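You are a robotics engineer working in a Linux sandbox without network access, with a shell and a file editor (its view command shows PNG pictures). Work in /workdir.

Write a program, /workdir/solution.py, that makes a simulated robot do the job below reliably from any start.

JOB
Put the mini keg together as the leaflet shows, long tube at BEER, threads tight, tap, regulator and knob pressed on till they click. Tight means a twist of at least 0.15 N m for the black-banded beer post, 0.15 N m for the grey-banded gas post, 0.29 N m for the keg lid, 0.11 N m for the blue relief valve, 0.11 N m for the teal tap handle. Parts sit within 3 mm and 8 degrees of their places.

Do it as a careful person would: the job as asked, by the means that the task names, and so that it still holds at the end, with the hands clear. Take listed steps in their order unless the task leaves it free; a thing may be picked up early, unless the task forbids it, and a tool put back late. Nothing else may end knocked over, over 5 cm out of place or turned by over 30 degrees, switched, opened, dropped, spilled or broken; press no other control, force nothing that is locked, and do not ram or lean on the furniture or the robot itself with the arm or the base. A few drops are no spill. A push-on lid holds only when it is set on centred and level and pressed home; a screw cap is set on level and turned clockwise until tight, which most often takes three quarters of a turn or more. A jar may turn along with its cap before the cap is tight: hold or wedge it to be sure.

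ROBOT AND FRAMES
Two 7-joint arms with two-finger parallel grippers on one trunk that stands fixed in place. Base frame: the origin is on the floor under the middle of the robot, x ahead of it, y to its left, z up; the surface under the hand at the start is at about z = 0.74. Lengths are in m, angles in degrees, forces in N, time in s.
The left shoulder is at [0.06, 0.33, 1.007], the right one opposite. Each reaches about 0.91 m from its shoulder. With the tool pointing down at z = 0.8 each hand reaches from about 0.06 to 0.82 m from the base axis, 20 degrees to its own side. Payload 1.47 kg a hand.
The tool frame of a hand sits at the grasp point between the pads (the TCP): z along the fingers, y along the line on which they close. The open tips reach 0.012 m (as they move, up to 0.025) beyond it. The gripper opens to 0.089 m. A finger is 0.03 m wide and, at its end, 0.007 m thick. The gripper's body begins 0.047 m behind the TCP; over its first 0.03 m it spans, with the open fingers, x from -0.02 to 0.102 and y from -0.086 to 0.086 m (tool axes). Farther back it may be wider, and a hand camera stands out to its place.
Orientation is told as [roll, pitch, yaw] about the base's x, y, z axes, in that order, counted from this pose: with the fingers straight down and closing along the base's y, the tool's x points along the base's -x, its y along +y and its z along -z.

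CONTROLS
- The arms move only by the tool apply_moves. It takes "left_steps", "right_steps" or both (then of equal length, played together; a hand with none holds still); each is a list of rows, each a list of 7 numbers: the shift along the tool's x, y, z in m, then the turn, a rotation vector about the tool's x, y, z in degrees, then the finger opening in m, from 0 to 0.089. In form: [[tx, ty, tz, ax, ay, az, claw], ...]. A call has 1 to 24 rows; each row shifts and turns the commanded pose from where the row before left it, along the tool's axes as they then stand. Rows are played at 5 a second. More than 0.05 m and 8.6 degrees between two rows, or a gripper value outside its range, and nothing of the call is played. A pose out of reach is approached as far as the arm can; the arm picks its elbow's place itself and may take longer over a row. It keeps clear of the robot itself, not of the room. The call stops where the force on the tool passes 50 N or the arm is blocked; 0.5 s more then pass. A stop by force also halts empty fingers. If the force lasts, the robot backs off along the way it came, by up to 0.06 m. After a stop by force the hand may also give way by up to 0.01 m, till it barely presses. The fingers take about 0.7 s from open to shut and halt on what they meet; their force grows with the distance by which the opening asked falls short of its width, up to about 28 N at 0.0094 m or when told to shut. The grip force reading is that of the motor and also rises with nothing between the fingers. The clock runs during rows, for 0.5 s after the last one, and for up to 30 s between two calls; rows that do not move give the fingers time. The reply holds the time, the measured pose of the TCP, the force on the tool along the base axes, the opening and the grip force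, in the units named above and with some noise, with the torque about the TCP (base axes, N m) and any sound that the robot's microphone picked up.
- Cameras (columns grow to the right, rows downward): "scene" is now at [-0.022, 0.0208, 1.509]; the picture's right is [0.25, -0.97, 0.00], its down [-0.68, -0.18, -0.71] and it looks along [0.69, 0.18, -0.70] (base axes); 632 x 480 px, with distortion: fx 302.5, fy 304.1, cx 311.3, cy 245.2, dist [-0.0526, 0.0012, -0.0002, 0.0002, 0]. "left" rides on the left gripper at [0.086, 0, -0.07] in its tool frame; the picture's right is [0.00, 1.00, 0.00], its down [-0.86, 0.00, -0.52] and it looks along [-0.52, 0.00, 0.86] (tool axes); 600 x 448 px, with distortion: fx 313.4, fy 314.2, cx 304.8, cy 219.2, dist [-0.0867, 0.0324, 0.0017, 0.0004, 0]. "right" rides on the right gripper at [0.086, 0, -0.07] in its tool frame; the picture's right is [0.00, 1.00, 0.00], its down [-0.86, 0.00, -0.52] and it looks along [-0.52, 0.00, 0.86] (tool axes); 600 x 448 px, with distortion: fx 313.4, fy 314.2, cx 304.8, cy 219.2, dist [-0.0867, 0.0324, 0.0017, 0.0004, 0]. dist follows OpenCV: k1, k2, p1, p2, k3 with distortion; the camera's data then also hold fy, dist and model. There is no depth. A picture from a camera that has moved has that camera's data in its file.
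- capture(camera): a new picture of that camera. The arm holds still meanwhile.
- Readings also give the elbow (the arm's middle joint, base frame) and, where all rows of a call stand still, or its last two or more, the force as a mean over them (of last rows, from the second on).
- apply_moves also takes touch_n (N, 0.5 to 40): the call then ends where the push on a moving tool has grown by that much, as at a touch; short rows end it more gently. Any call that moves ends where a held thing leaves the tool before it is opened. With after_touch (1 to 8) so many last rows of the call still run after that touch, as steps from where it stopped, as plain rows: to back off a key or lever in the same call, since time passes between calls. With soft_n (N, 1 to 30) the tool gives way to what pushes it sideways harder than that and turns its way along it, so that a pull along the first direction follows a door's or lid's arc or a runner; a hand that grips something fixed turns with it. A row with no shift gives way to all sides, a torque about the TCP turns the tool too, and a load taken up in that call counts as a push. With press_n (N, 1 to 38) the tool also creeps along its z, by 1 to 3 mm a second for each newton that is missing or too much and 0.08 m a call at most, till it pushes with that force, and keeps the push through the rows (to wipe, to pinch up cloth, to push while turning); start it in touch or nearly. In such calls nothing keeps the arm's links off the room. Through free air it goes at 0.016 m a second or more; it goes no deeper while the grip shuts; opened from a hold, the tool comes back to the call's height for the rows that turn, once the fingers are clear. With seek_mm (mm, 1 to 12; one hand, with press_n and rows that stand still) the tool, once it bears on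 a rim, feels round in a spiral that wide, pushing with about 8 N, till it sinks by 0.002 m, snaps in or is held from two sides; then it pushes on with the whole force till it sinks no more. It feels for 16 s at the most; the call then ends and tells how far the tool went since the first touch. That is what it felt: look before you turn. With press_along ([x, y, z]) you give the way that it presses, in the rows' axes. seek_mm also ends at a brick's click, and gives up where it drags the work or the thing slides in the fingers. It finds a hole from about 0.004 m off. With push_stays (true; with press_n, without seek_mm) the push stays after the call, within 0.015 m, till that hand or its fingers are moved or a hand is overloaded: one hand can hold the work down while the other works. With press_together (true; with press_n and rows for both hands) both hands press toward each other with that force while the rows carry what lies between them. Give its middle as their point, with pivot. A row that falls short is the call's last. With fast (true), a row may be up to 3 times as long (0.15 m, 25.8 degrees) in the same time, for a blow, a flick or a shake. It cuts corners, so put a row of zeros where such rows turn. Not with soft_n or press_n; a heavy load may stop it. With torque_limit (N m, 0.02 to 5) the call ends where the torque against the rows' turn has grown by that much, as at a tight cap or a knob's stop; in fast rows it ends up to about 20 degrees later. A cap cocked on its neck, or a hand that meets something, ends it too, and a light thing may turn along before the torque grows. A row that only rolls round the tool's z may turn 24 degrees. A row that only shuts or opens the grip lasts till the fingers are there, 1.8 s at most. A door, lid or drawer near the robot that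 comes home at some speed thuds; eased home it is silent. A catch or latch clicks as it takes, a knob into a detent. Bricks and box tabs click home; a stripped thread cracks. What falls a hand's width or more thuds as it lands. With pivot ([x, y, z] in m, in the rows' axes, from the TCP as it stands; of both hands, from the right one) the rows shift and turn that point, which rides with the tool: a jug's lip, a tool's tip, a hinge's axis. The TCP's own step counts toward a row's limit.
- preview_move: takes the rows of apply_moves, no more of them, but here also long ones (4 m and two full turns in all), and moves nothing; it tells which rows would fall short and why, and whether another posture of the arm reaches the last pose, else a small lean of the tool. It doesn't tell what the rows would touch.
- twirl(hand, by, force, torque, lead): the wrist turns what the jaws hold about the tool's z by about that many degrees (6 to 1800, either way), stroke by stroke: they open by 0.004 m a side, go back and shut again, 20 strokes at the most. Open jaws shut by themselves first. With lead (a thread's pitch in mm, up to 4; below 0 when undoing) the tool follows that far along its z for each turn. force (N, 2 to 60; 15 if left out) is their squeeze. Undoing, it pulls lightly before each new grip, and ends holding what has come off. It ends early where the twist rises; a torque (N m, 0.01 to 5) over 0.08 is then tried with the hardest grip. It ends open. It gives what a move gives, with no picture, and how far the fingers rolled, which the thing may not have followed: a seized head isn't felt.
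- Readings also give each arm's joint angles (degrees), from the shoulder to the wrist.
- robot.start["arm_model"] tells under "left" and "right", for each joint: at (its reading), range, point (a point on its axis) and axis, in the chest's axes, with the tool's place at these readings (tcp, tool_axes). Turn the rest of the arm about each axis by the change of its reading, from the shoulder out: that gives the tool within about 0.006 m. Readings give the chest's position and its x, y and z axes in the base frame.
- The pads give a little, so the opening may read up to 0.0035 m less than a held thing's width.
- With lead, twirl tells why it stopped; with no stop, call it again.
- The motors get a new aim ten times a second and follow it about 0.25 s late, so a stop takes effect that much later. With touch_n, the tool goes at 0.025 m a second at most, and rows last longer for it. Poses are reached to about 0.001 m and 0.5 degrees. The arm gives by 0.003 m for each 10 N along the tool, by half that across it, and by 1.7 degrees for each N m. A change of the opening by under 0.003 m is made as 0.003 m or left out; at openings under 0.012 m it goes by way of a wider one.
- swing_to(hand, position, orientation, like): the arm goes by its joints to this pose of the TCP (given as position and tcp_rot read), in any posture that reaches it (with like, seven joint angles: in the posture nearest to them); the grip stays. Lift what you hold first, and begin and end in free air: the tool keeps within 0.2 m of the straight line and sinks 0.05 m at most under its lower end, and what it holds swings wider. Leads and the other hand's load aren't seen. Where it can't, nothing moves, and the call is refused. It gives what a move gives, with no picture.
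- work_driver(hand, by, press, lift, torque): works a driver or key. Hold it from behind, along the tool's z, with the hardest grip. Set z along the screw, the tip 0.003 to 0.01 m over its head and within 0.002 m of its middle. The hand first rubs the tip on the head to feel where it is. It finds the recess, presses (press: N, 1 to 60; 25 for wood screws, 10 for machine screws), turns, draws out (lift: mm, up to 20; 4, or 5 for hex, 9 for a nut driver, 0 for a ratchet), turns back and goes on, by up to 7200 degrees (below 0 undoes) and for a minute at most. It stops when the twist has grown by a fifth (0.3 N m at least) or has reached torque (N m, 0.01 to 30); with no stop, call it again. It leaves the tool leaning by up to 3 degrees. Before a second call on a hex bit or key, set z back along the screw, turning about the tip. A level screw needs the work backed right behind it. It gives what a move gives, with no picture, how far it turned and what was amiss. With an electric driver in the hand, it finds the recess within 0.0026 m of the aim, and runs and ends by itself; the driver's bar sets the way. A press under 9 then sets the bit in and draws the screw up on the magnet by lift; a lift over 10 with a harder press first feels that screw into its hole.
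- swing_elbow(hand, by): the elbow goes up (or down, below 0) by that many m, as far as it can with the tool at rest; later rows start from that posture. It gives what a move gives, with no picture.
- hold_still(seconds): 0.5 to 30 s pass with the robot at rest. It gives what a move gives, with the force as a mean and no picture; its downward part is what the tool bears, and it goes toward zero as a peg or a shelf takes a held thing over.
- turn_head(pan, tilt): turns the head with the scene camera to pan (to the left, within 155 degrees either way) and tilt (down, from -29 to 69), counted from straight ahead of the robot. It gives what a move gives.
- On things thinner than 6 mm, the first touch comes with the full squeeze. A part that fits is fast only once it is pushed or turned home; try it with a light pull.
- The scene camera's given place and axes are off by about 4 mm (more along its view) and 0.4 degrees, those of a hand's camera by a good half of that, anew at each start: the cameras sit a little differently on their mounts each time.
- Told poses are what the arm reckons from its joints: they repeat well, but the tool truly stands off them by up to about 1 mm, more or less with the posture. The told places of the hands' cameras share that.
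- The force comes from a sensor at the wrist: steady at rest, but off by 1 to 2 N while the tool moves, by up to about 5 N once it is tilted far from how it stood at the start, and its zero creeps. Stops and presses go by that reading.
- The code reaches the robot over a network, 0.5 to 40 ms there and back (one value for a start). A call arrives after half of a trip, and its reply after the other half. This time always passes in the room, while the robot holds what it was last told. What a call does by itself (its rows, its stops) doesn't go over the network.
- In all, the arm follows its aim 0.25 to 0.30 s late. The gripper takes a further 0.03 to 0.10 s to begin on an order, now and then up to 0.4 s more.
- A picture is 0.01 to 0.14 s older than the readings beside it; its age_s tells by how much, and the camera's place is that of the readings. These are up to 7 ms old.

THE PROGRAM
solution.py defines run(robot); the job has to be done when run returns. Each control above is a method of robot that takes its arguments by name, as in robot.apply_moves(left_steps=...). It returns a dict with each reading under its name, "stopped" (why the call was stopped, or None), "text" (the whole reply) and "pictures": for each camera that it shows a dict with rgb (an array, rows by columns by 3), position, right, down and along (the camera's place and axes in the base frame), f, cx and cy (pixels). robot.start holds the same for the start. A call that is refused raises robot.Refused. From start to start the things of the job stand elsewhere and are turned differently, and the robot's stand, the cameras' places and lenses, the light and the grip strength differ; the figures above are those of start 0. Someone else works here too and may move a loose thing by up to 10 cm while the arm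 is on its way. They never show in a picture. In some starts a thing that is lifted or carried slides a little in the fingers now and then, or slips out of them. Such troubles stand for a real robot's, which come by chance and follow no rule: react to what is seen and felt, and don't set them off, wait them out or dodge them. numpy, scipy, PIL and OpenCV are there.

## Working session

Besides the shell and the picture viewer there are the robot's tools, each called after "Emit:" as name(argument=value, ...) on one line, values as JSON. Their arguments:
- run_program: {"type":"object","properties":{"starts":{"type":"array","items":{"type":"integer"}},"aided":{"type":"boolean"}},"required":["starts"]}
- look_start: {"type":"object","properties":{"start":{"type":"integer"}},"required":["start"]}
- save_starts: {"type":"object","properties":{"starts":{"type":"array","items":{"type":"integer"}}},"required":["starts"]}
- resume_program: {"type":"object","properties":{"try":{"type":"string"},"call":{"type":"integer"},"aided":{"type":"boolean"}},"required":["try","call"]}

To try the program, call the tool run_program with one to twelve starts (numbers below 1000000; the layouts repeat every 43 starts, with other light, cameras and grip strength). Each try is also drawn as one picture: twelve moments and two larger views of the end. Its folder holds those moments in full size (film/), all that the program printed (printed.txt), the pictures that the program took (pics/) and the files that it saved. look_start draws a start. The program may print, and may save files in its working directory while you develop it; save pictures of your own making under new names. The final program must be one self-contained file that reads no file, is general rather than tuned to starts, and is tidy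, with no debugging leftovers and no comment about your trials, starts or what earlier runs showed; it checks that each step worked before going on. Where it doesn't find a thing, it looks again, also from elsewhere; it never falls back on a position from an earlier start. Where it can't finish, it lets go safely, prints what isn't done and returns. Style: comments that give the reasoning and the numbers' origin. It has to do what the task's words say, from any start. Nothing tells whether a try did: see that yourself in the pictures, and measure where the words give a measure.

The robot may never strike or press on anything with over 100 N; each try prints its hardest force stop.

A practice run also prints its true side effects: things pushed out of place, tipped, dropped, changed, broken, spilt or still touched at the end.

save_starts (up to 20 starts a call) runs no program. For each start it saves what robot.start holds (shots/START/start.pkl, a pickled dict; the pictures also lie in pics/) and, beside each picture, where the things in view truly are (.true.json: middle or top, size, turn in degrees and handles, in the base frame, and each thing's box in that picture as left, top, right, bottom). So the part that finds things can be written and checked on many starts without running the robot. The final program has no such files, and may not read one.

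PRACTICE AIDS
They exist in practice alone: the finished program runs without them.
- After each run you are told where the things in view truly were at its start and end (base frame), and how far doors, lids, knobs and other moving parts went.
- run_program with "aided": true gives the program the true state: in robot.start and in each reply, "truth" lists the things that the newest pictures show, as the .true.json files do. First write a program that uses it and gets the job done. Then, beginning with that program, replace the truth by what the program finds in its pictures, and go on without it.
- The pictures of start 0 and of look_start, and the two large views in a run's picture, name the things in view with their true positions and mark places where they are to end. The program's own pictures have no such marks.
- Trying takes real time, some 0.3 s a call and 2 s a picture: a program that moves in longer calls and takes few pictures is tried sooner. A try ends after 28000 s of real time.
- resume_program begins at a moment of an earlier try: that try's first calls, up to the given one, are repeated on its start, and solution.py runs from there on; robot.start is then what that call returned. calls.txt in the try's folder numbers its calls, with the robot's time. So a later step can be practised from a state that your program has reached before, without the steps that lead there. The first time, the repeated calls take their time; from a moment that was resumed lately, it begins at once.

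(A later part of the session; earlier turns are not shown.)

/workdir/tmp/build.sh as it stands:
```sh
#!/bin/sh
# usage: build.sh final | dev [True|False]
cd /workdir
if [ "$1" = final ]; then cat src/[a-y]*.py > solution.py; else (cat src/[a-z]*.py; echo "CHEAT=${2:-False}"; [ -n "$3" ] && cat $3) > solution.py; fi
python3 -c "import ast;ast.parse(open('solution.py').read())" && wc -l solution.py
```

```bash
cd /workdir && sed -n 1,290p src/g_job.py
```

```text
# ---------------------------------------------------------------------------------------------- the work

# Where the camera looks, ahead of the keg and to the arm's side of it: first, and if a part is missing then.
SWEEPS = [((0.15, 0.13), (0.13, 0.34), (-0.01, 0.34), (-0.04, 0.1)), ((0.22, 0.02), (0.2, 0.25), (0.03, 0.46), (-0.13, 0.2))]
# Offsets at which a tube's or poppet's tip tries its hole, which takes it from about 1 mm off.
PECKS = np.vstack([np.zeros(3), 1.4 * MM * level(np.arange(0, 360, 60.0)), 2.7 * MM * level(np.arange(0, 360, 30.0))])


class Job:
    def __init__(self, robot):
        self.robot = robot
        self.arms = [Arm(robot, "right"), Arm(robot, "left")]
        self.room = Room(self.arms)
        self.keg = self.room.keg
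        self.steps = list(STEPS)  # those still to do
        self.move = None  # the latest one in which a part was taken
        self.offered = None  # the part that is due, once it has been lowered onto its place

    def run(self):
        self.insist(self.first_look)
        while self.steps:
            self.do(self.steps[0])
            self.keg.add(self.steps.pop(0))
            self.room.loose = [piece for piece in self.room.loose if any(step.kind == piece.kind for step in self.steps)]
        for arm in self.arms:
            self.insist(self.park, arm)

    def insist(self, action, *arguments):
        """Gives a move or a look that is cut short two more tries."""
        for _ in range(2):
            try:
                return action(*arguments)
            except Mishap as mishap:
                print(mishap)
                self.let_go()
        return action(*arguments)

    def do(self, step):
        """Works at a step until it has felt right and the part is seen on its place."""
        seated = self.offered = None
        for arm in self.arms:
            arm.clicked = False
        for _ in range(10):
            try:
                firm = self.finish(step, seated) if seated else self.mount(step)
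            except Mishap as mishap:
                print(f"{step.kind}: {mishap}")
                self.let_go()
                firm = False
            again, seated = seated is not None, self.insist(self.inspect, step)
            if firm and seated and (seated.foot[2] < step.home + 0.004 or again and step.fixing):
                return
            if not seated or again and not firm:
                self.insist(self.survey)
                if step.kind not in self.missing() and not (firm and self.doubtful(step)):
                    seated = None
                elif firm:  # it is nowhere else, so it is where it was felt
                    return
        raise Mishap("too many tries")

    def doubtful(self, step):
        return all(piece.score < 0.25 for piece in self.room.loose if piece.kind == step.kind)

    # ------------------------------------------------------------------ getting about

    def fly(self, arm, goal, claw=0.0):
        """Goes up, across at the lowest height that leaves 25 mm to everything, and down. Where the wrist would not
        follow on the straight way, the hand crosses nearly upright. The fingers take their new opening once they are up."""
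        arm.sort_joints()
        start, goal = arm.pose, goal.copy()
        goal[3] = arm.azimuth(goal) + wrap(goal[3] - arm.azimuth(goal))
        load, most = [arm.held.points()] if arm.held else [], -1
        pending = list(self.offered.columns()) if self.offered and not arm.held else []
        for height in max(start[2], goal[2]) + np.arange(0, 0.45, 0.015):
            corners = [shifted(pose, (height - pose[2]) * UP) for pose in (start, goal)]
            if not arm.supple(arm.within_reach(through(corners, 0.02, 4))).all():
                corners[1:1] = [np.append(pose[:4], np.clip(pose[4], -8, 8)) for pose in corners]
            points = arm.points(arm.within_reach(through(corners, 0.02, 8)), max(arm.gap, claw), load)
            room = min(self.room.clearance(points).min(), clearance(points, pending).min(), points[..., 2].min() - TABLE)
            if room > most:
                most, best = room, corners
            if room > 0.025 or height > 1.25:
                break
        path = arm.within_reach(through([start, *best, goal], *((0.04, 8.0) if arm.held else (0.07, 18.0))))
        claws = np.where(np.maximum.accumulate(path[:, 2]) < best[0][2] - 0.003, arm.claw, claw)
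        if arm.play(path, claws, fast=not arm.held, free=True):
            raise arm.missed(goal, "the arm was stopped on its way")
        if np.linalg.norm(arm.position - path[-1, :3]) > 0.005 or abs(arm.pose - path[-1])[3:].max() > 3:
            arm.call("swing_elbow", hand=arm.side, by=0.3)
            arm.line(path[-1], settle=2, free=True)
            if np.linalg.norm(arm.position - path[-1, :3]) > 0.005:
                raise arm.missed(goal, "the arm fell short")

    def park(self, arm):
        if not arm.parked:
            self.fly(arm, arm.home)
            arm.parked = True

    def travel(self, arm, goal, claw=0.0):
        for other in self.arms:
            if other is not arm:
                self.park(other)
        self.fly(arm, goal, claw)

    def rise(self, arm, height):
        """Goes straight up, as far as the arm reaches."""
        goal = shifted(arm.pose, height * UP)
        while arm.stretch(goal) > REACH + 0.005 and goal[2] > arm.position[2] + 0.01:
            goal[2] -= 0.005
        arm.line(goal, stride=0.02, free=True)

    def let_go(self):
        """Puts a carried part back where it came from, and opens and lifts the hands."""
        for arm in self.arms:
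            if arm.held:
                with suppress(Mishap):
                    self.put_back(self.move)
            if arm.held:  # it cannot be carried there, so it is set down on whatever is under it
                with suppress(Mishap):
                    arm.lower(arm.position[2] - TABLE, 4, 0.01)
                arm.held = None
            if not arm.parked:
                arm.stay(1, claw=max(arm.claw, arm.gap + 0.012))
                self.rise(arm, 0.04)

    # ------------------------------------------------------------------ looking round

    def find_keg(self):
        """Spots the keg and the leaflet with the head, well enough to steer clear of them."""
        for arm in self.arms:
            self.park(arm)
        self.robot.turn_head(pan=0, tilt=50)
        scene = View(self.robot.capture(camera="scene")["pictures"]["scene"])
        if self.keg.spot(scene) < 0.3:
            raise Mishap("the keg was not seen")
        return scene

    def first_look(self):
        """Each hand looks at the keg from three sides, which also tells how its camera sits, and over its half of the table."""
        self.room.leaflet.fit([self.find_keg()], self.keg.place + [0.22, 0, 0], 0.08, 14)
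        seen_at, close_ups, views = self.keg.place.copy(), [], []
        for arm in self.arms:
            target, close = self.keg.site(MIDDLE, DECK + 0.012), []
            for turn, tilt, height in ((-100, 0, 0.2), (100, 0, 0.2), (0, 20, 0.17)):
                self.travel(arm, arm.viewpoint(target, arm.azimuth(target) + turn, tilt, height))
                close.append(arm.look())
            self.keg.fit(close, 0.018, 9)
            wide = self.sweep(arm, SWEEPS[0])
            arm.mount = self.keg.calibrate(close, finger_tip(wide))
            arm.cast = self.keg.cast(close)
            for view in close + wide:
                view.remount(arm.mount)
                view.cast = arm.cast
            close_ups += close
            views += close + wide
        self.keg.learn(close_ups)
        # The head sees the leaflet off by as much as the keg.
        self.room.leaflet.fit(views, self.room.leaflet.place + (self.keg.place - seen_at) * [1, 1, 0], 0.008, 2)
        self.room.fence()
        self.take_stock(views)

    def sweep(self, arm, targets):
        """Pictures of the arm's half of the table."""
        views = []
        for ahead, aside in targets:
            self.travel(arm, arm.viewpoint(self.keg.site(MIDDLE, TABLE) + [ahead, aside * arm.sign, 0], 0.0, 22.0, 0.38))
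            views.append(arm.look())
        return views

    def missing(self):
        wanted = [step.kind for step in self.steps]
        for piece in self.room.loose:
            wanted.remove(piece.kind)
        return wanted

    def survey(self):
        """Looks over the table anew. If the part that is due is not seen, or only where it was sought in vain, it
        looks from other places too, and then on top of the keg, where steel on steel makes every sighting doubtful."""
        views, kind, room = [], self.steps[0].kind, self.room
        for targets in SWEEPS:
            for arm in sorted(self.arms, key=lambda arm: arm.parked):
                views += self.sweep(arm, targets)
            self.take_stock(views)
            doubted = [piece for piece in room.loose if piece.kind == kind and room.doubted(piece)]
            if kind not in self.missing() and not doubted:
                return
        views.append(self.view_keg(arm))
        spots = self.keg.deck(0 if kind == "gasket" else min(SHAPES[kind].radius - 0.002, 0.013))
        found = [pair for attitude in (STANDING, *FALLEN[kind]) for pair in sightings(views, self.keg, kind, spots, attitude)]
        score, piece = max(found, key=lambda pair: pair[0], default=(0, None))
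        if score > 0.2 and (kind in self.missing() or not room.doubted(piece)):
            piece.score = 0.0
            room.loose = [other for other in room.loose if kind in self.missing() or other is not doubted[0]] + [piece]

    def take_stock(self, views):
        """Finds the parts that are still loose, upright or fallen over."""
        wanted = [step.kind for step in self.steps]
        spots, found = self.room.table(), []
        taken = occupied(views, self.keg, spots)
        for kind in dict.fromkeys(wanted):
            found += sightings(views, self.keg, kind, spots * [1, 1, 0] + IN_STAND[kind] * UP if kind in IN_STAND else spots, STANDING)
            for attitude in FALLEN[kind]:
                found += sightings(views, self.keg, kind, taken, attitude)
        for score, piece in found:
            piece.score = score * self.room.likely(piece)
        self.found = [(piece.score, piece) for _, piece in found]
        self.room.loose = share_out([(piece.score / (1 + bool(self.room.doubted(piece))), piece) for _, piece in found if piece.score > 0.14], wanted)
        if "gas post" in wanted:
            for post in self.room.posts():
                post.pallor = pallor(views, self.keg, post)
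            self.room.name_posts()
        self.room.note_stand()

    def view_keg(self, arm, aslant=False):
        """Looks down on the keg and finds its place anew; with the head first if it is not near where it was."""
        for least in (0.8, 0.6):
            target, height = self.keg.site(MIDDLE, DECK + 0.03), 0.2 + (arm.held.shape.height if arm.held else 0)
            self.travel(arm, arm.viewpoint(target, *((arm.azimuth(target) - 140 * arm.sign, -12.0, 0.15) if aslant else (0.0, 20.0, height))))
            view = arm.look()
            if arm.held:
                view.hide(arm.load.points())
            if self.keg.follow(view, 0.045, 30, least):
                return view
            self.find_keg()
        raise Mishap("the keg was not found again")

    def inspect(self, step):
        """The part as it is seen on its place on the keg, or None."""
        view = self.view_keg(min(self.arms, key=lambda arm: arm.parked), aslant=step.kind == "gasket")
        if step.kind == "gasket":
            return gasket_on(view, self.keg, step)
        return part_on(view, self.keg, step) if self.offered else None

    # ------------------------------------------------------------------ taking and putting down

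    def fetch(self, step):
        """Picks the part up, by way of the table if no one grip serves both ends."""
        for _ in range(8):
            pieces = [piece for piece in self.room.loose if piece.kind == step.kind]
            if not pieces:
                raise Mishap("it was not found")
            self.room.doubts.add(pieces[0])  # until it is in the hand
            move = self.room.plan(pieces[0], step) or self.make_room(pieces[0])
            if move and self.approach(move.arm, move.hold, move.pick, move.piece):
                self.take(move)
                if move.goal.foot[2] > TABLE + 0.031:
                    return move
                self.put_down(move)
                if isinstance(move.hold, Clutch):
                    self.survey()
        raise Mishap("it could not be fetched")

    def make_room(self, piece):
        """Slides the keg away from a part that no hand gets at, or else gives the move that takes a neighbour away."""
        slide = self.room.room_for(piece)
        if not slide:
            move = self.room.clearing(piece)
            if not move:
                raise Mishap("no hand gets at it")
            return move
        shift, arm, hold, pose = slide
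        self.travel(arm, shifted(pose, hold.rise * UP), hold.opening)
        self.descend(arm, hold, pose)
        self.grasp(arm, hold.width)
        # The hand takes some 10 N of the keg's weight. It lags behind its aim under that load, which is made up for.
        start, goal = arm.position, arm.position + shift
        arm.line(shifted(arm.pose, 0.006 * UP), 0.002)
        for _ in range(2):
            arm.line(shifted(arm.pose, at_height(goal - arm.position, 0)), 0.004, settle=1)
            if arm.position[2] > start[2] + 0.006:  # it tips
                break
        self.keg.place = self.keg.place + at_height(arm.position - start, 0)
        arm.line(np.append(at_height(arm.position, start[2]), arm.pose[3:]), 0.002, settle=1)
        self.release(arm, hold)
        self.view_keg(arm)
        return None

    def approach(self, arm, hold, pose, piece):
        """Looks at the part from just over it and lowers the open fingers round it.
        Tells False instead if it stands elsewhere than planned for."""
        self.travel(arm, shifted(pose, hold.rise * UP), hold.opening)
        view = arm.look()
        found = self.confirm(view, piece)
        if not found:
            raise arm.missed(pose, "it is no longer where it was")
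        if piece.kind == "gas post" and piece in self.room.loose:
            piece.pallor = (piece.pallor + pallor([view], self.keg, found)) / 2
            self.room.name_posts()
```

```bash
cd /workdir && sed -n 291,570p src/g_job.py
```

```text
            if piece.kind != "gas post":
                return False
        turned, moved = wrap(found.heading - piece.heading) * (piece.lying or piece.nose is not None), apart(found.middle, piece.middle)
        before, piece.foot, piece.axis, piece.nose = piece.attitude, found.foot, found.axis, found.nose
        if moved > 0.005 or abs(turned) > 10 or not np.allclose(found.attitude, before, atol=10):
            return False
        heading = arm.pose[3] + turned
        # The fingers may come to rest on a rim or a neighbour and still reach a lying part's middle.
        self.descend(arm, hold, hold.poses(piece.foot, np.array([heading]), hold.tilt - pose[4])[0], 0.005 if piece.lying else 0.002)
        return True

    def confirm(self, view, piece):
        """The part as a close picture shows it, or None. From afar it can look much the same another way round."""
        score, found = refit([view], self.keg, piece, 0.008, 12)
        # The paint tells little where a spout hides the body, or where the lid's top mirrors the wood.
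        if not found.lying and (view.hide_nose(found) or piece.kind == "lid"):
            found.foot, fit = locate(view, found.shape, piece.foot, 0.008, piece.axis)
            score = max(score, fit / 2)
        if piece in self.room.loose and not (piece.upright and piece.kind in IN_STAND):
            least, spots = max(1.15 * score, 0.2), piece.place[:3] + square_grid(0.004, 0.004)
            for attitude in {STANDING, *FALLEN[piece.kind], *[HEADLONG] * (piece.kind in STUBBY or piece.shape is POST)}:
                for other, otherwise in sightings([view], self.keg, piece.kind, spots, attitude):
                    if other > least:
                        least, score, found = other, other, otherwise
            found = way_up(view, found) if piece.kind in STUBBY and not found.lying else found
        return found if score > 0.12 else None

    def descend(self, arm, hold, pose, short=0.002):
        pose[3] = arm.pose[3] + wrap(pose[3] - arm.pose[3])
        above = shifted(pose, (hold.rise - 0.01) * UP)
        if arm.play(between(arm.pose, above, 0.005, 5) + between(above, pose, 0.005, 5) + [pose], touch_n=5, free=True):
            if arm.position[2] > pose[2] + short:
                raise arm.missed(pose, "the fingers met something on the way down")

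    def grasp(self, arm, width, claw=0.0):
        arm.stay(1, claw=claw)
        if not arm.grips(width):
            raise arm.missed(arm.pose, f"the fingers shut to {arm.gap / MM:.0f} mm")

    def take(self, move):
        arm, hold, self.move, self.offered = move.arm, move.hold, move, None
        self.grasp(arm, hold.width)
        arm.held = hold.draw_in(move.piece.moved(arm.axes.T, -arm.axes.T @ arm.position))
        self.room.loose.remove(move.piece)
        self.room.doubts.discard(move.piece)
        self.rise(arm, 0.035)

    def put_down(self, move):
        arm = move.arm
        self.fly(arm, shifted(move.place, 0.03 * UP))
        # The sensor is off by up to 2 N as the arm sets out, so the light touch is kept for the last of the way.
        if not arm.lower(0.024, 6, 0.004):
            arm.lower(0.018, 2.5)
        load = arm.load
        self.room.loose.insert(0, Piece.at(load.kind, np.array([*load.middle[:2], move.goal.place[2], load.heading]), move.goal.attitude))
        self.release(arm, move.hold)

    def put_back(self, move):
        """Puts the carried part down where it came from, unless that was on the keg or the hand, as it now holds it, does not get there."""
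        upright = move.piece.kind not in TOPPLERS and move.piece.upright
        stops = [*[move.piece] * int(move.piece.place[2] < STAND + 0.01), *self.room.stops(move.piece, upright)]
        moves = (self.room.move(move.piece, [(0, move.arm, move.hold)], stop) for stop in stops)
        self.put_down(next(filter(None, moves), move._replace(goal=move.piece, place=move.pick)))

    def release(self, arm, hold):
        arm.held = None
        arm.stay(1, claw=hold.opening - 0.004)
        self.rise(arm, hold.rise)

    # ------------------------------------------------------------------ onto the keg

    def mount(self, step):
        """Fetches the part, sets it on and makes it fast. Tells whether that felt right."""
        move = self.fetch(step)
        arm, hold = move.arm, move.hold
        self.seat(arm, hold, step, move.place[3])
        if step.fixing == "screw":
            return self.screw(step, arm.load.foot, arm, hold)
        if step.fixing == "snap":
            arm.press(26)
        self.release(arm, hold)
        return arm.clicked or not step.fixing

    def finish(self, step, piece):
        """Makes a part fast that is already on its place: turns it on, or presses it down with the
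        finger tips, which also feel whether its top is where it belongs."""
        if step.fixing == "screw":
            return self.screw(step, piece.foot)
        if step.kind == "gasket":
            return self.wipe_down(step, piece)
        arm, pose = self.fingertips_over(piece.foot + (piece.shape.height + 0.003) * UP)
        arm.lower(0.037 + piece.foot[2] - step.home, 7)
        arm.press(28 if step.fixing else 10)
        home = abs(arm.position[2] - pose[2] + 0.003 + piece.foot[2] - step.home) < 0.002
        self.rise(arm, 0.03)
        return home and (not step.fixing or any(arm.clicked for arm in self.arms))

    def fingertips_over(self, point, shift=None):
        """Brings shut fingers to 30 mm over the point. Gives the arm and its pose with the tips at that point."""
        cost, arm, _, pose = self.room.handling(Piece("lid", point), (0, 0), shift)
        if np.isinf(cost):
            raise Mishap("there is no room to press on it")
        self.travel(arm, shifted(pose, 0.03 * UP))
        return arm, pose

    def wipe_down(self, step, gasket):
        """The gasket drops the last 14 mm and may stick on the neck. The finger tips press on
        its high side and slide outward till they, 14 mm thick, go down beside the neck."""
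        out = -unit(at_height(gasket.axis, 0))
        if out.any():
            arm, _ = self.fingertips_over(self.keg.site(MIDDLE, step.entry + 0.002) + 0.024 * out, 0.008 * out)
            arm.lower(0.034, 3)
            arm.line(shifted(arm.pose, 0.008 * out), MM, settle=4, press_n=5, press_along=(arm.axes.T @ -UP).tolist())
            self.rise(arm, 0.035)
        return True

    def hover(self, arm, hold, step, heading):
        """Holds the part off to the side of its place as the camera sees it, so that both show."""
        pose = hold.poses(self.keg.site(step.site, step.entry), np.array([heading]))[0]
        sight = unit(hold.piece.foot - CAMERA)
        aside = axes_of(pose) @ np.cross(sight, [0, 1, 0]) * (min(self.keg.tops[step.site][0].radius, 0.023) + max(hold.piece.shape.radius, 0.014))
        if step.kind == "long tube":  # its end has to show against bare steel: behind the port, away from the labels
            aside = 0.022 * level(heading + 90)
            aside *= np.sign(aside @ (self.keg.site(MIDDLE, 0) + 0.07 * level(self.keg.place[2]) - pose[:3]))
        self.fly(arm, shifted(pose, aside + (0.012 + max(0, -aside[2])) * UP))

    def sight(self, arm, hold, step):
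        """Measures the part in the hand and its place on the keg in one picture, so that the camera's errors cancel.
        The place is the mean of what the labels and its own outline tell; None if neither shows where it was."""
        view = arm.look()
        arm.held = hold.piece = in_hand(view, hold)
        view.hide(arm.load.points())
        shape, z = self.keg.tops[step.site]
        feet = [self.keg.site(step.site, z)] if self.keg.follow(view, 0.003, 0) else []
        foot, fit = locate(view, shape, self.keg.site(step.site, z), 0.0014 if feet else 0.0028)
        feet += [foot] * int(fit > 0.25)
        return np.mean(feet, 0) if feet else None

    def seat(self, arm, hold, step, heading):
        """Sets the part on its place, and a threaded one into its thread. After a miss it looks at the
        keg anew, and from the third try on it aims round the place."""
        for attempt, miss in enumerate([np.zeros(3)] * 2 + list(2.5 * MM * level(np.array([0, 180, 90, 270.0]) + heading))):
            if attempt in (1, 4):
                self.view_keg(arm)
            self.hover(arm, hold, step, heading)
            if not arm.grips(hold.width):
                raise Mishap("it has shifted in the fingers")
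            tilt, target = hold.tilt, self.sight(arm, hold, step)
            if abs(hold.tilt - tilt) > 6:  # it has tipped between the pads, and the hand has to tip back as far
                cost, pose = self.room.best_pose(arm, hold, self.room.goal(step, hold), 0.02, prefer=heading)
                if np.isinf(cost):
                    raise Mishap("it has tipped in the fingers")
                heading = pose[3]
                self.hover(arm, hold, step, heading)
                target = self.sight(arm, hold, step)
            if target is None and attempt == 0:
                continue
            target = self.keg.site(step.site, DECK) if target is None else target
            if self.set_on(arm, hold, step, target + miss, attempt > 0):
                if step.fixing != "screw" or self.catch_thread(arm, hold, step):
                    return
            arm.stay(1, claw=0.0)
            if arm.line(shifted(arm.pose, max(step.entry + 0.008 - arm.load.foot[2], 0) * UP), 0.002, touch_n=7):
                arm.held = None
                raise Mishap("it is stuck on its place")
        raise Mishap("it would not go on")

    def set_on(self, arm, hold, step, target, wary):
        """Lowers the part until it touches, and tells by the depth whether it went in."""
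        heading, goal = arm.pose[3], self.room.goal(step, hold)
        self.offered = goal
        if step.kind in NOSES:
            heading += wrap(hold.heading(goal.nose) - heading)
        rest = goal.foot[2]
        over = hold.poses(at_height(target, step.entry + 0.006), np.array([heading]))[0]
        beside = shifted(over, max(0, arm.pose[2] - over[2]) * UP)
        arm.play(between(arm.pose, beside, 0.02, 7) + between(beside, over, 0.01, 7) + [over], free=True)
        if step.kind in TOPPLERS:
            # A push would tip these in the fingers, so they only peck. Once the tip is in, they go down along their own axis.
            for peck in PECKS:
                arm.play([shifted(arm.pose, (over[2] - 0.003 - arm.pose[2]) * UP)] + [shifted(over, peck - 0.003 * UP)] * 2, free=True)
                if not arm.lower(0.009, 2.5, 1.3 * MM):
                    axis = arm.load.axis
                    arm.line(shifted(arm.pose, axis * (rest - arm.load.foot[2]) / axis[2]), 0.005, touch_n=8)
                    break
        else:
            # A push slides it in over the chamfers; from farther off it has to feel for the hole.
            arm.lower(step.entry + 0.006 - rest + 0.004, 7)
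            if arm.load.foot[2] > rest + 0.003 or (wary and step.fixing == "screw"):
                arm.press(8, seek_mm=4)
        return arm.load.foot[2] < rest + 0.003

    # ------------------------------------------------------------------ threads

    def catch_thread(self, arm, hold, step):
        """Gives the part its first stroke, and tells whether the thread holds it."""
        foot = arm.load.foot
        _, low = self.room.swing(arm, hold, foot, arm.pose[3])
        arm.stay(1, claw=arm.gap - 0.005)
        self.stroke(arm, hold, step, foot, low)
        return arm.pull()

    def regrip(self, step, foot, arm, hold):
        """Changes to the hand and the grip that turn the part best: upright, only the last joint has to move."""
        better, grip = self.room.turner(step.kind, foot, arm, hold)
        if grip is not hold:
            piece, (heading, _) = Piece(step.kind, foot), self.room.swing(better, grip, foot)
            if hold:
                heading -= (heading - arm.pose[3]) % 60 * ("post" in step.kind)  # onto flats of the hexagon
                self.release(arm, hold)
            if not any(self.approach(better, grip, grip.poses(piece.foot, np.array([heading]))[0], piece) for _ in range(2)):
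                raise Mishap("it was not found again on the keg")
            foot[:] = piece.foot
            self.grasp(better, grip.width, grip.width - 0.005)
        return better, grip

    def screw(self, step, foot, arm=None, hold=None):
        """Turns the part clockwise stroke by stroke, fast and with a light grip until the twist rises, and then tight."""
        if arm:
            arm.held = None
        arm, hold = self.regrip(step, foot, arm, hold)
        high, low = self.room.swing(arm, hold, foot, arm.pose[3])
        turned, width = 0.0, arm.gap
        while turned < 2400:
            if arm.pose[3] < low + 40:
                back = high - arm.pose[3]
                back -= back % 60 * ("post" in step.kind)
                if back < 30:
                    raise Mishap("there is no room to turn it")
                arm.stay(1, claw=width + 0.01)
                headings = arm.pose[3] + np.linspace(0, back, 1 + int(np.ceil(back / 20)))
                arm.play(hold.poses(foot, np.append(headings[1:], [headings[-1]] * 2)), fast=True, free=True)
            self.grasp(arm, width, width - 0.004)
            start = arm.pose[3]
            if self.stroke(arm, hold, step, foot, low) and arm.pose[3] > low + 15 and self.tighten(arm, hold, step, foot, low, width):
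                self.release(arm, hold)
                return True
            turned += max(start - arm.pose[3], 30)
        raise Mishap("it does not get tight")

    def stroke(self, arm, hold, step, foot, low):
        """Turns down to that heading, following the thread. Tells whether the twist stopped it:
        0.07 N m is more than a free thread takes and less than the light grip passes on."""
        start, stride = arm.pose[3], 23.5 if abs(hold.tilt) < 2 else 12
        headings = np.linspace(start, low, 1 + max(1, int(np.ceil((start - low) / stride))))[1:]
        feet = foot - np.outer(np.minimum((start - headings) / 360 * step.pitch, max(0, foot[2] - step.home)), UP)
        stopped = arm.play(hold.poses(feet, headings), torque_limit=0.07, fast=True)
        foot[2] -= min((start - arm.pose[3]) / 360 * step.pitch, max(0, foot[2] - step.home))
        return stopped is not None

    def tighten(self, arm, hold, step, foot, low, width):
        """Turns on with the hardest grip, a few degrees at a time and with the twist read at rest. Tells whether
        it reached 1.3 times what is asked, or, where the pads or the keg slip before that, at least 1.1 times."""
        arm.stay(1, claw=width + 0.008)
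        slack, twists = arm.twist(foot), [0.0]
        self.grasp(arm, width)
        while arm.pose[3] > low and max(twists) < 1.3 * step.twist:
            if len(twists) > 7 and max(twists[-7:]) < max(twists[:-7]) + 0.01:
                return max(twists) > 1.1 * step.twist
            turned = arm.pose - [0, 0, 0, 3 if twists[-1] < 0.7 * step.twist else 1, 0]
            arm.play(hold.poses(foot, turned[3:4]))
            twists.append(arm.twist(foot) - slack)
        return max(twists) >= 1.3 * step.twist


def run(robot):
    job = Job(robot)
    try:
        job.run()
    except Mishap as mishap:
        job.let_go()
        print(f"Not finished ({mishap}); left to do:", ", ".join(step.kind for step in job.steps))
```

```bash
cd /workdir && sh tmp/build.sh dev False && cat tmp/t36.py && cat tmp/t66.py && cat tmp/x2a.py && cat tmp/dev.py && free -m
```

```text
2238 solution.py
exec(open('/workdir/tmp/dev.py').read())
sys.path.insert(0,'tmp'); from lay import things
class R: pass
def scene(st):
    T=things(st); k=[t for t in T if t['name']=='mini keg']
    r=R(); r.start=pickle.load(open('shots/%d/start.pkl'%st,'rb')); arms=[Arm(r,'right'),Arm(r,'left')]
    room=Room(arms); room.keg.place=np.array([*k[0]['centre'][:2],0.]); room.fence()
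    f=room.leaflet.fit([View(r.start['pictures']['scene'])],room.keg.place+[0.215,0,0],0.064,12)
    for t in T:
        if t['name'] in NAMES:
            n=NAMES[t['name']]
            if not t['tilt']: room.loose.append(Piece(n,truefoot(t),UP,level(t['yaw']-90.) if n in NOSES else None))
    if st==21: room.loose.append(Piece('gas post',np.array([0.704,0.096,0.74]))); room.leaflet.place=np.array([0.7642,0.11,0.5])
    room.note_stand(); return room,f
def show(m): return '%s%.0f/%.1f'%(m.arm.side[0],m.hold.tilt,m.cost)+('C%.0f'%m.hold.skew if m.hold.width is None else 'p' if m.hold.width<0.009 else '')+('*' if m.goal.foot[2]<0.77 else '')
if __name__=='__main__':
  for st in map(int,sys.argv[1:]):
    room,f=scene(st); out=[]; t0=time.time()
    for step in STEPS:
        c=[p for p in room.loose if p.kind==step.kind]
        if c:
            m=room.plan(c[0],step)
            if not m:
                s=room.room_for(c[0]); out.append('!!%s %s shift %s'%(step.kind,(c[0].foot-room.keg.site(0,0))[:2],s and s[0]))
                if s is not None: room.keg.place=room.keg.place+s[0]; m=room.plan(c[0],step); out.append(show(m) if m else "NONE")
            elif m.cost>6 or m.goal.foot[2]<0.77: out.append(step.kind+':'+show(m))
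            room.loose.remove(c[0])
        else: out.append('(no %s)'%step.kind)
        room.keg.add(step)
    print(st,'L%.2f%s'%(f,(room.leaflet.place-room.keg_home*[1,1,0]).round(3)),room.keg_home[:2],'%.0fs'%(time.time()-t0),' '.join(out))
__name__='x'; exec(open('/workdir/tmp/t36.py').read())
import copy
def case(seed):
    g=np.random.default_rng(seed); st=int(g.integers(32)); i=int(g.integers(13))
    f='/workdir/tmp/room%d.pkl'%st
    import os
    if not os.path.exists(f):
        try: room,_=scene(st)
        except Exception: return None
        pickle.dump((room.keg.place,room.leaflet.place,[(p.kind,p.foot,p.axis,p.nose) for p in room.loose],room.stand,{k:v for k,v in room.arms[0].robot.start.items() if k!='pictures'}),open(f,'wb'))
    kp,lp,loose,stand,start=pickle.load(open(f,'rb'))
    r=R(); r.start=start; room=Room([Arm(r,'right'),Arm(r,'left')]); room.keg.place=kp; room.fence(); room.leaflet.place=lp; room.stand=stand; room.loose=[Piece(*q) for q in loose]
    for step in STEPS[:i]:
        c=[p for p in room.loose if p.kind==step.kind]
        if c: room.loose.remove(c[0])
        room.keg.add(step)
    step=STEPS[i]; c=[p for p in room.loose if p.kind==step.kind]
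    if not c: return None
    room.loose.remove(c[0]); o=at_height(c[0].foot,TABLE)
    for _ in range(200):
        p=o+(room.keg_home-o)*g.uniform(0,0.7)*(g.random()<0.6)+level(g.uniform(0,360))*0.1*np.sqrt(g.random())
        lean=FALLEN[step.kind][g.choice(len(FALLEN[step.kind]))] if FALLEN[step.kind] and (step.kind!='lid' or g.random()<0.3) else STANDING
        if step.kind in STUBBY and g.random()<0.4: lean=HEADLONG
        q=Piece.at(step.kind,np.append(p,g.uniform(0,360)),lean)
        if room.clearance(q.points()[None])[0]>0.001 and p[0]>room.keg_home[0]-0.22: break
    room.loose.append(q); return st,step,room,q
def solve(room,step,q):
    out=[]
    for _ in range(8):
        m=room.plan(q,step)
        if not m:
            s=room.room_for(q)
            if s: room.keg.place=room.keg.place+s[0]; out.append('slide'); continue
            m=room.clearing(q)
            if not m: return False,out
            out.append('clear')
        out.append(show(m))
        if m.goal.foot[2]>TABLE+0.031: return True,out
        room.loose.remove(m.piece); n=Piece.at(m.goal.kind,m.goal.place+[0,0,0,np.random.uniform(-45,45)*(m.hold.width is None)],m.goal.attitude); room.loose.append(n)
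        if m.piece is q: q=n
    return False,out
for seed in (range(int(sys.argv[1]),int(sys.argv[2])) if sys.argv[1]!='l' else map(int,sys.argv[2:])):
    c=case(seed)
    if not c: continue
    st,step,room,q=c; t0=time.time(); d=q.middle-room.keg_home
    ok,out=solve(room,step,q)
    print('OK  ' if ok else 'FAIL',seed,'st',st,step.kind,'keg',room.keg_home[:2],'at',d[:2].round(3),'r %.3f'%np.hypot(*d[:2]),'h %.0f lean %.0f'%(q.heading,q.lean),' '.join(out),'%.0fs'%(time.time()-t0),flush=True)

# ---- drop bench
DEV.rng=np.random.default_rng(); DEV.drop=None; DEV.dropped=set(); DEV.failed=[]
_take=Job.take
def take(job,move):
    n=len(job.steps)
    if move.piece.kind in DROPS and n not in DEV.dropped:
        DEV.dropped.add(n); DEV.drop=int(DEV.rng.choice([2,3,4,5,6,7,8,9,10,12,14]))
    _take(job,move)
Job.take=take
_send=Arm.send
def send(arm,frames,claws=None,**o):
    if DEV.drop is not None and arm.held:
        k=min(DEV.drop,len(frames)); DEV.drop-=len(frames)
        if DEV.drop<=0 or o.get('touch_n') or len(frames)>6 and arm.position[2]>0.9:
            DEV.drop=None; kind=arm.held.kind; arm.held=None
            fr=frames[:k]+[frames[min(k,len(frames)-1)]]*2
            _send(arm,fr,[0.0]*k+[arm.gap+0.005]*2,free=True)
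            print('DROP',kind,arm.position.round(2)); raise Mishap('dropped')
    return _send(arm,frames,claws,**o)
Arm.send=send
def do(job,step):
    DEV.turned=0; DEV.pressed=False; DEV.surveys=0; DEV.most=3; t0=DEV.t
    if step.site in DEV.failed: return print('SKIP',step.kind)
    try:
        _do(job,step)
        if len(job.steps) in DEV.dropped: print('OK',step.kind,'%.0fs'%(DEV.t-t0))
    except (Mishap,RuntimeError) as e:
        print('FAILED',step.kind,e); job.let_go()
        if step.kind not in('gasket','valve','handle','knob'): DEV.failed.append(step.site)
    if len(job.steps)<=LAST: raise RuntimeError('dev stop')
Job.do=do
DROPS=set(TOPPLERS); LAST=10
import pickle,glob,sys,re,time
for _f in sorted(glob.glob('/workdir/src/[a-y]*_*.py')): exec(open(_f).read())
np.set_printoptions(precision=4,suppress=True,linewidth=200)
NAMES={'long dip tube':'long tube','short dip tube':'short tube','poppet':'poppet','grey-banded gas post':'gas post','black-banded beer post':'beer post','lid gasket':'gasket','keg lid':'lid','blue relief valve':'valve','black beer tap':'tap','grey gas regulator':'regulator','teal tap handle':'handle','yellow pressure knob':'knob'}
def load(run,pat=''):
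    out=[]
    for f in sorted(glob.glob(glob.glob('/workdir/runs/%s'%run)[0]+'/p[0-9]*.pkl')):
        p=pickle.load(open(f,'rb')); p['no']=f[-7:-4]
        if re.search(pat,p['no']+' '+p['tag']): out.append(p)
    return out
def truefoot(t):
    n=NAMES[t['name']]; c=np.array(t['centre']); off={'tap':0.016,'regulator':0.0045}.get(n,0)
    return at_height(c-off*level(np.array(t['yaw']-90.)),t['foot_top_z'][0])
def crop(v,shape,foot,axis=UP,size=260,half=None,draw=True,label=''):
    axis=np.array(axis,float); mid=foot+axis*shape.height/2; c=v.project(mid); d=np.linalg.norm(mid-v.position)
    half=half or 1.25*np.hypot(shape.radius,shape.height/2)/d*v.focal[0]+4; k=size/2/half
    M=np.array([[k,0,size/2-k*c[0]],[0,k,size/2-k*c[1]]]); im=cv2.warpAffine(v.rgb,M,(size,size),flags=cv2.INTER_CUBIC)
    im=(255*np.clip(im/max(np.percentile(im,98),60),0,1)**0.8).astype(np.uint8)
    if draw:
      for idx,fr,(P,T,*_) in v.frames(shape,foot[None],axis[None],True):
        for q in v.project(foot+P@fr[0]): cv2.circle(im,tuple(int(x) for x in np.round(16*(k*(q-c)+size/2))),8,(255,0,255),-1,cv2.LINE_AA,4)
    cv2.putText(im,label,(2,12),0,0.4,(255,255,0)); return im
def sheet(ims,cols,name='a'):
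    ims=list(ims)
    while len(ims)%cols: ims.append(ims[0]*0)
    cv2.imwrite('/workdir/tmp/%s.png'%name,np.vstack([np.hstack(ims[i:i+cols]) for i in range(0,len(ims),cols)])[...,::-1])
def local(v,shape,foot,r=0.008,axis=UP):
    for rad,st,fine in ((r,0.0007,False),(0.0012,0.0003,True),(0.0003,0.0001,True)):
        F=foot+square_grid(rad,st); s,_=v.match(shape,F,axis,fine); foot=F[s.argmax()]
    return foot,s.max()
def kegtruth(ps):
    for p in ps:
        for t in p['truth'] or []:
            if t['name']=='mini keg': return np.array([*t['centre'][:2],0.9])
def calib(ps,k,shapes=None,verbose=False):
    vs=[View(p) for p in ps]; S=shapes or (PORT,NECK,PORT); mount=np.zeros(6); kp=np.array([k[0],k[1],0.])
    pts=lambda kp:[np.array([kp[0],kp[1],0.9])+s*0.068*level(np.array(90+kp[2])) for s in (-1,0,1)]
    for it in range(2):
        obs=[]
        for v in vs:
            v.remount(mount)
            for i,(sh,f) in enumerate(zip(S,pts(kp))):
                g,s=local(v,sh,f,0.009 if it==0 else 0.002); px=v.project(g+UP*sh.height)
                if s>0.25 and 10<px[0]<590 and 10<px[1]<(270 if abs(px[0]-300)<60 else 330): obs.append((v,i,px,s))
        def res(x):
            r=[]
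            for v,i,px,s in obs:
                v.remount(x[:6]); r+=list((v.project(pts(x[6:])[i]+UP*S[i].height)-px)/0.5)
            return np.r_[r,x[:3]/0.003,x[3:6]/0.005]
        o=least_squares(res,np.r_[mount,kp],x_scale=[.001]*8+[.1],loss='soft_l1'); mount,kp=o.x[:6],o.x[6:]
    r=res(o.x)[:-6]*0.5
    if verbose: print('mount',mount*1000,'keg',(kp[:2]-k[:2])*1000,'%.2f'%kp[2],'n',len(obs),'rms %.2f'%r.std(),'s',np.round([o_[3] for o_ in obs],2))
    return mount,kp,vs
def frame_of(rpy): return Rotation.from_euler('xyz', rpy, degrees=True).as_matrix() @ np.diag([-1.,1,-1])
def handview(p,m):
    r=p['read']; h=p['cam']; R=frame_of(r[h+'_tcp_rot']); v=View(p,m,(np.array(r[h+"_position"]),R))
    for b in finger_boxes(r[h+'_finger_gap']): v.hide(corners(b+np.array([[-1],[1]])*0.001)@R.T+r[h+'_position'])
    return v
def alltruth(ps):
    T={}
    for p in ps:
        for t in p['truth']:
            if t['name'] in NAMES: T[(t['name'],tuple(t['centre']))]=t
    return list(T.values())
def keg_at(p):
    k=Keg(); k.place=p['keg'].copy()
    for st in STEPS[:len(STEPS)-p['todo']]:
        k.add(st)
    return k
def overlay(v,items,c,half,size=400,label='',gamma=0.7):
    k=size/2/half; M=np.array([[k,0,size/2-k*c[0]],[0,k,size/2-k*c[1]]]); im=cv2.warpAffine(v.rgb,M,(size,size),flags=cv2.INTER_CUBIC)
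    im=(255*np.clip(im/max(np.percentile(im,98),60),0,1)**gamma).astype(np.uint8)
    for shape,foot,axis,*col in items:
      for idx,fr,(P,T,*_) in v.frames(shape,foot[None],np.array(axis)[None],True):
        for q in v.project(foot+P@fr[0]): cv2.circle(im,tuple(int(x) for x in np.round(16*(k*(q-c)+size/2))),8,col[0] if col else (255,0,255),-1,cv2.LINE_AA,4)
    cv2.putText(im,label,(2,12),0,0.45,(255,255,0)); return im

def recal(run,ps=None):
    """mounts as the present code would find them"""
    import os
    f='/workdir/tmp/mount_%s.pkl'%run
    if os.path.exists(f): return pickle.load(open(f,'rb'))
    ps=ps or load(run); out={}
    for side in('right','left'):
        mine=[p for p in ps if p['cam']==side][:7]; vs=[handview(p,np.zeros(6)) for p in mine]; k=Keg(); k.place=mine[3]['keg'].copy()
        out[side]=k.calibrate(vs[:3],finger_tip(vs[3:])); out[side+'keg']=k.place
    pickle.dump(out,open(f,'wb')); return out

def cal(run,ps=None):
    """mount and cast per side, keg place"""
    import os
    f='/workdir/tmp/cal_%s.pkl'%run
    if os.path.exists(f): return pickle.load(open(f,'rb'))
    ps=ps or load(run); out={}
    for side in('right','left'):
        mine=[p for p in ps if p['cam']==side][:7]; vs=[handview(p,np.zeros(6)) for p in mine]; k=Keg(); k.place=mine[3]['keg'].copy()
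        m=k.calibrate(vs[:3],finger_tip(vs[3:])); out[side]=(m,k.cast(vs[:3])); out['keg']=k.place
    pickle.dump(out,open(f,'wb')); return out
def hv(p,C):
    v=handview(p,C[p['cam']][0]); v.cast=C[p['cam']][1]; v.truth=p['truth']; return v
def runs(pat):
    import os
    return [os.path.basename(r) for r in sorted(glob.glob('/workdir/runs/'+pat)) if os.path.exists(r+'/p015.pkl')]
def load2(run,pat,glb='p[0-9]*'):
    for f in sorted(glob.glob('/workdir/runs/%s/%s.pkl'%(run,glb))):
        p=pickle.load(open(f,'rb')); p['no']=f[-7:-4]
        if re.search(pat,p['no']+' '+p['tag']): yield p
               total        used        free      shared  buff/cache   available
Mem:            3984         402        2544          13        1279        3581
Swap:              0           0           0
```

```bash
cd /workdir && time python3 tmp/t36.py 0 1 2 3 2>&1 | tail -8; time python3 tmp/t66.py 0 14 2>&1 | tail -14
```

```text
0 L0.44[ 0.235 -0.029  1.   ] [0.6 0.1] 7s (no short tube) (no poppet)
1 L0.41[ 0.257 -0.004 -1.5  ] [0.6  0.05] 7s beer post:r55/8.5
2 L0.35[ 0.203  0.041 -7.   ] [ 0.65 -0.05] 7s 
3 L0.37[ 0.21   0.037 -7.   ] [0.55 0.05] 8s tap:r30/8.0p
OK   0 st 27 valve keg [0.55 0.  ] at [ 0.041 -0.15 ] r 0.155 h -142 lean 92 r-37/8.6* l57/7.5* r-10/2.3 3s
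OK   1 st 15 gasket keg [0.55 0.05] at [-0.174 -0.037] r 0.178 h 0 lean 0 r0/2.5 0s
FAIL 2 st 26 poppet keg [0.65 0.  ] at [0.069 0.218] r 0.229 h 68 lean 180 clear l0/0.0* clear l0/0.0* clear l0/0.0* clear l0/0.0* clear l0/0.0* clear l0/0.0* clear l0/0.0* clear l0/0.0* 17s
OK   3 st 25 short tube keg [0.55 0.  ] at [0.124 0.236] r 0.267 h 172 lean 85 l-85/8.2* l50/3.9 1s
OK   4 st 23 knob keg [0.55 0.  ] at [-0.114 -0.198] r 0.229 h -71 lean 180 r150/9.0* l55/9.0* r-10/2.7 3s
OK   5 st 21 regulator keg [0.55 0.1 ] at [ 0.144 -0.322] r 0.353 h 84 lean 94 r64/6.2* l0/0.7 2s
OK   6 st 14 gasket keg [0.55 0.  ] at [-0.163  0.059] r 0.174 h 0 lean 0 r0/2.5 0s
OK   7 st 30 valve keg [0.55 0.1 ] at [-0.009 -0.124] r 0.124 h 2 lean 92 r60/16.8C90* r62/6.6* l0/1.4 4s
OK   8 st 23 gas post keg [0.55 0.  ] at [-0.078  0.151] r 0.170 h 87 lean 93 l63/6.2* l0/0.8 2s
OK   9 st 13 handle keg [0.6  0.05] at [-0.14  -0.043] r 0.147 h -30 lean 87 r-112/7.5* l52/6.7* l5/1.0 2s
OK   10 st 24 knob keg [0.55 0.  ] at [-0.165 -0.152] r 0.224 h -112 lean 180 r150/9.0* l55/9.0* r-10/2.7 3s
FAIL 11 st 4 short tube keg [0.55 0.  ] at [0.114 0.149] r 0.188 h -176 lean 180 clear l-10/1.3* clear l-5/0.7* clear l0/0.3* clear r-10/5.3p* clear r0/0.1* clear r0/0.1* clear r0/0.1* clear r0/0.1* 27s
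OK   12 st 19 poppet keg [ 0.55 -0.1 ] at [0.06  0.113] r 0.128 h -119 lean 90 l45/18.1C0* l65/4.0 1s
OK   13 st 28 handle keg [ 0.55 -0.1 ] at [-0.163  0.061] r 0.174 h -19 lean 87 r-87/6.6* l62/5.6* r0/0.6 2s
real	0m31.367s
user	0m31.494s
sys	0m0.786s

real	1m7.679s
user	1m6.758s
sys	0m1.080s
```

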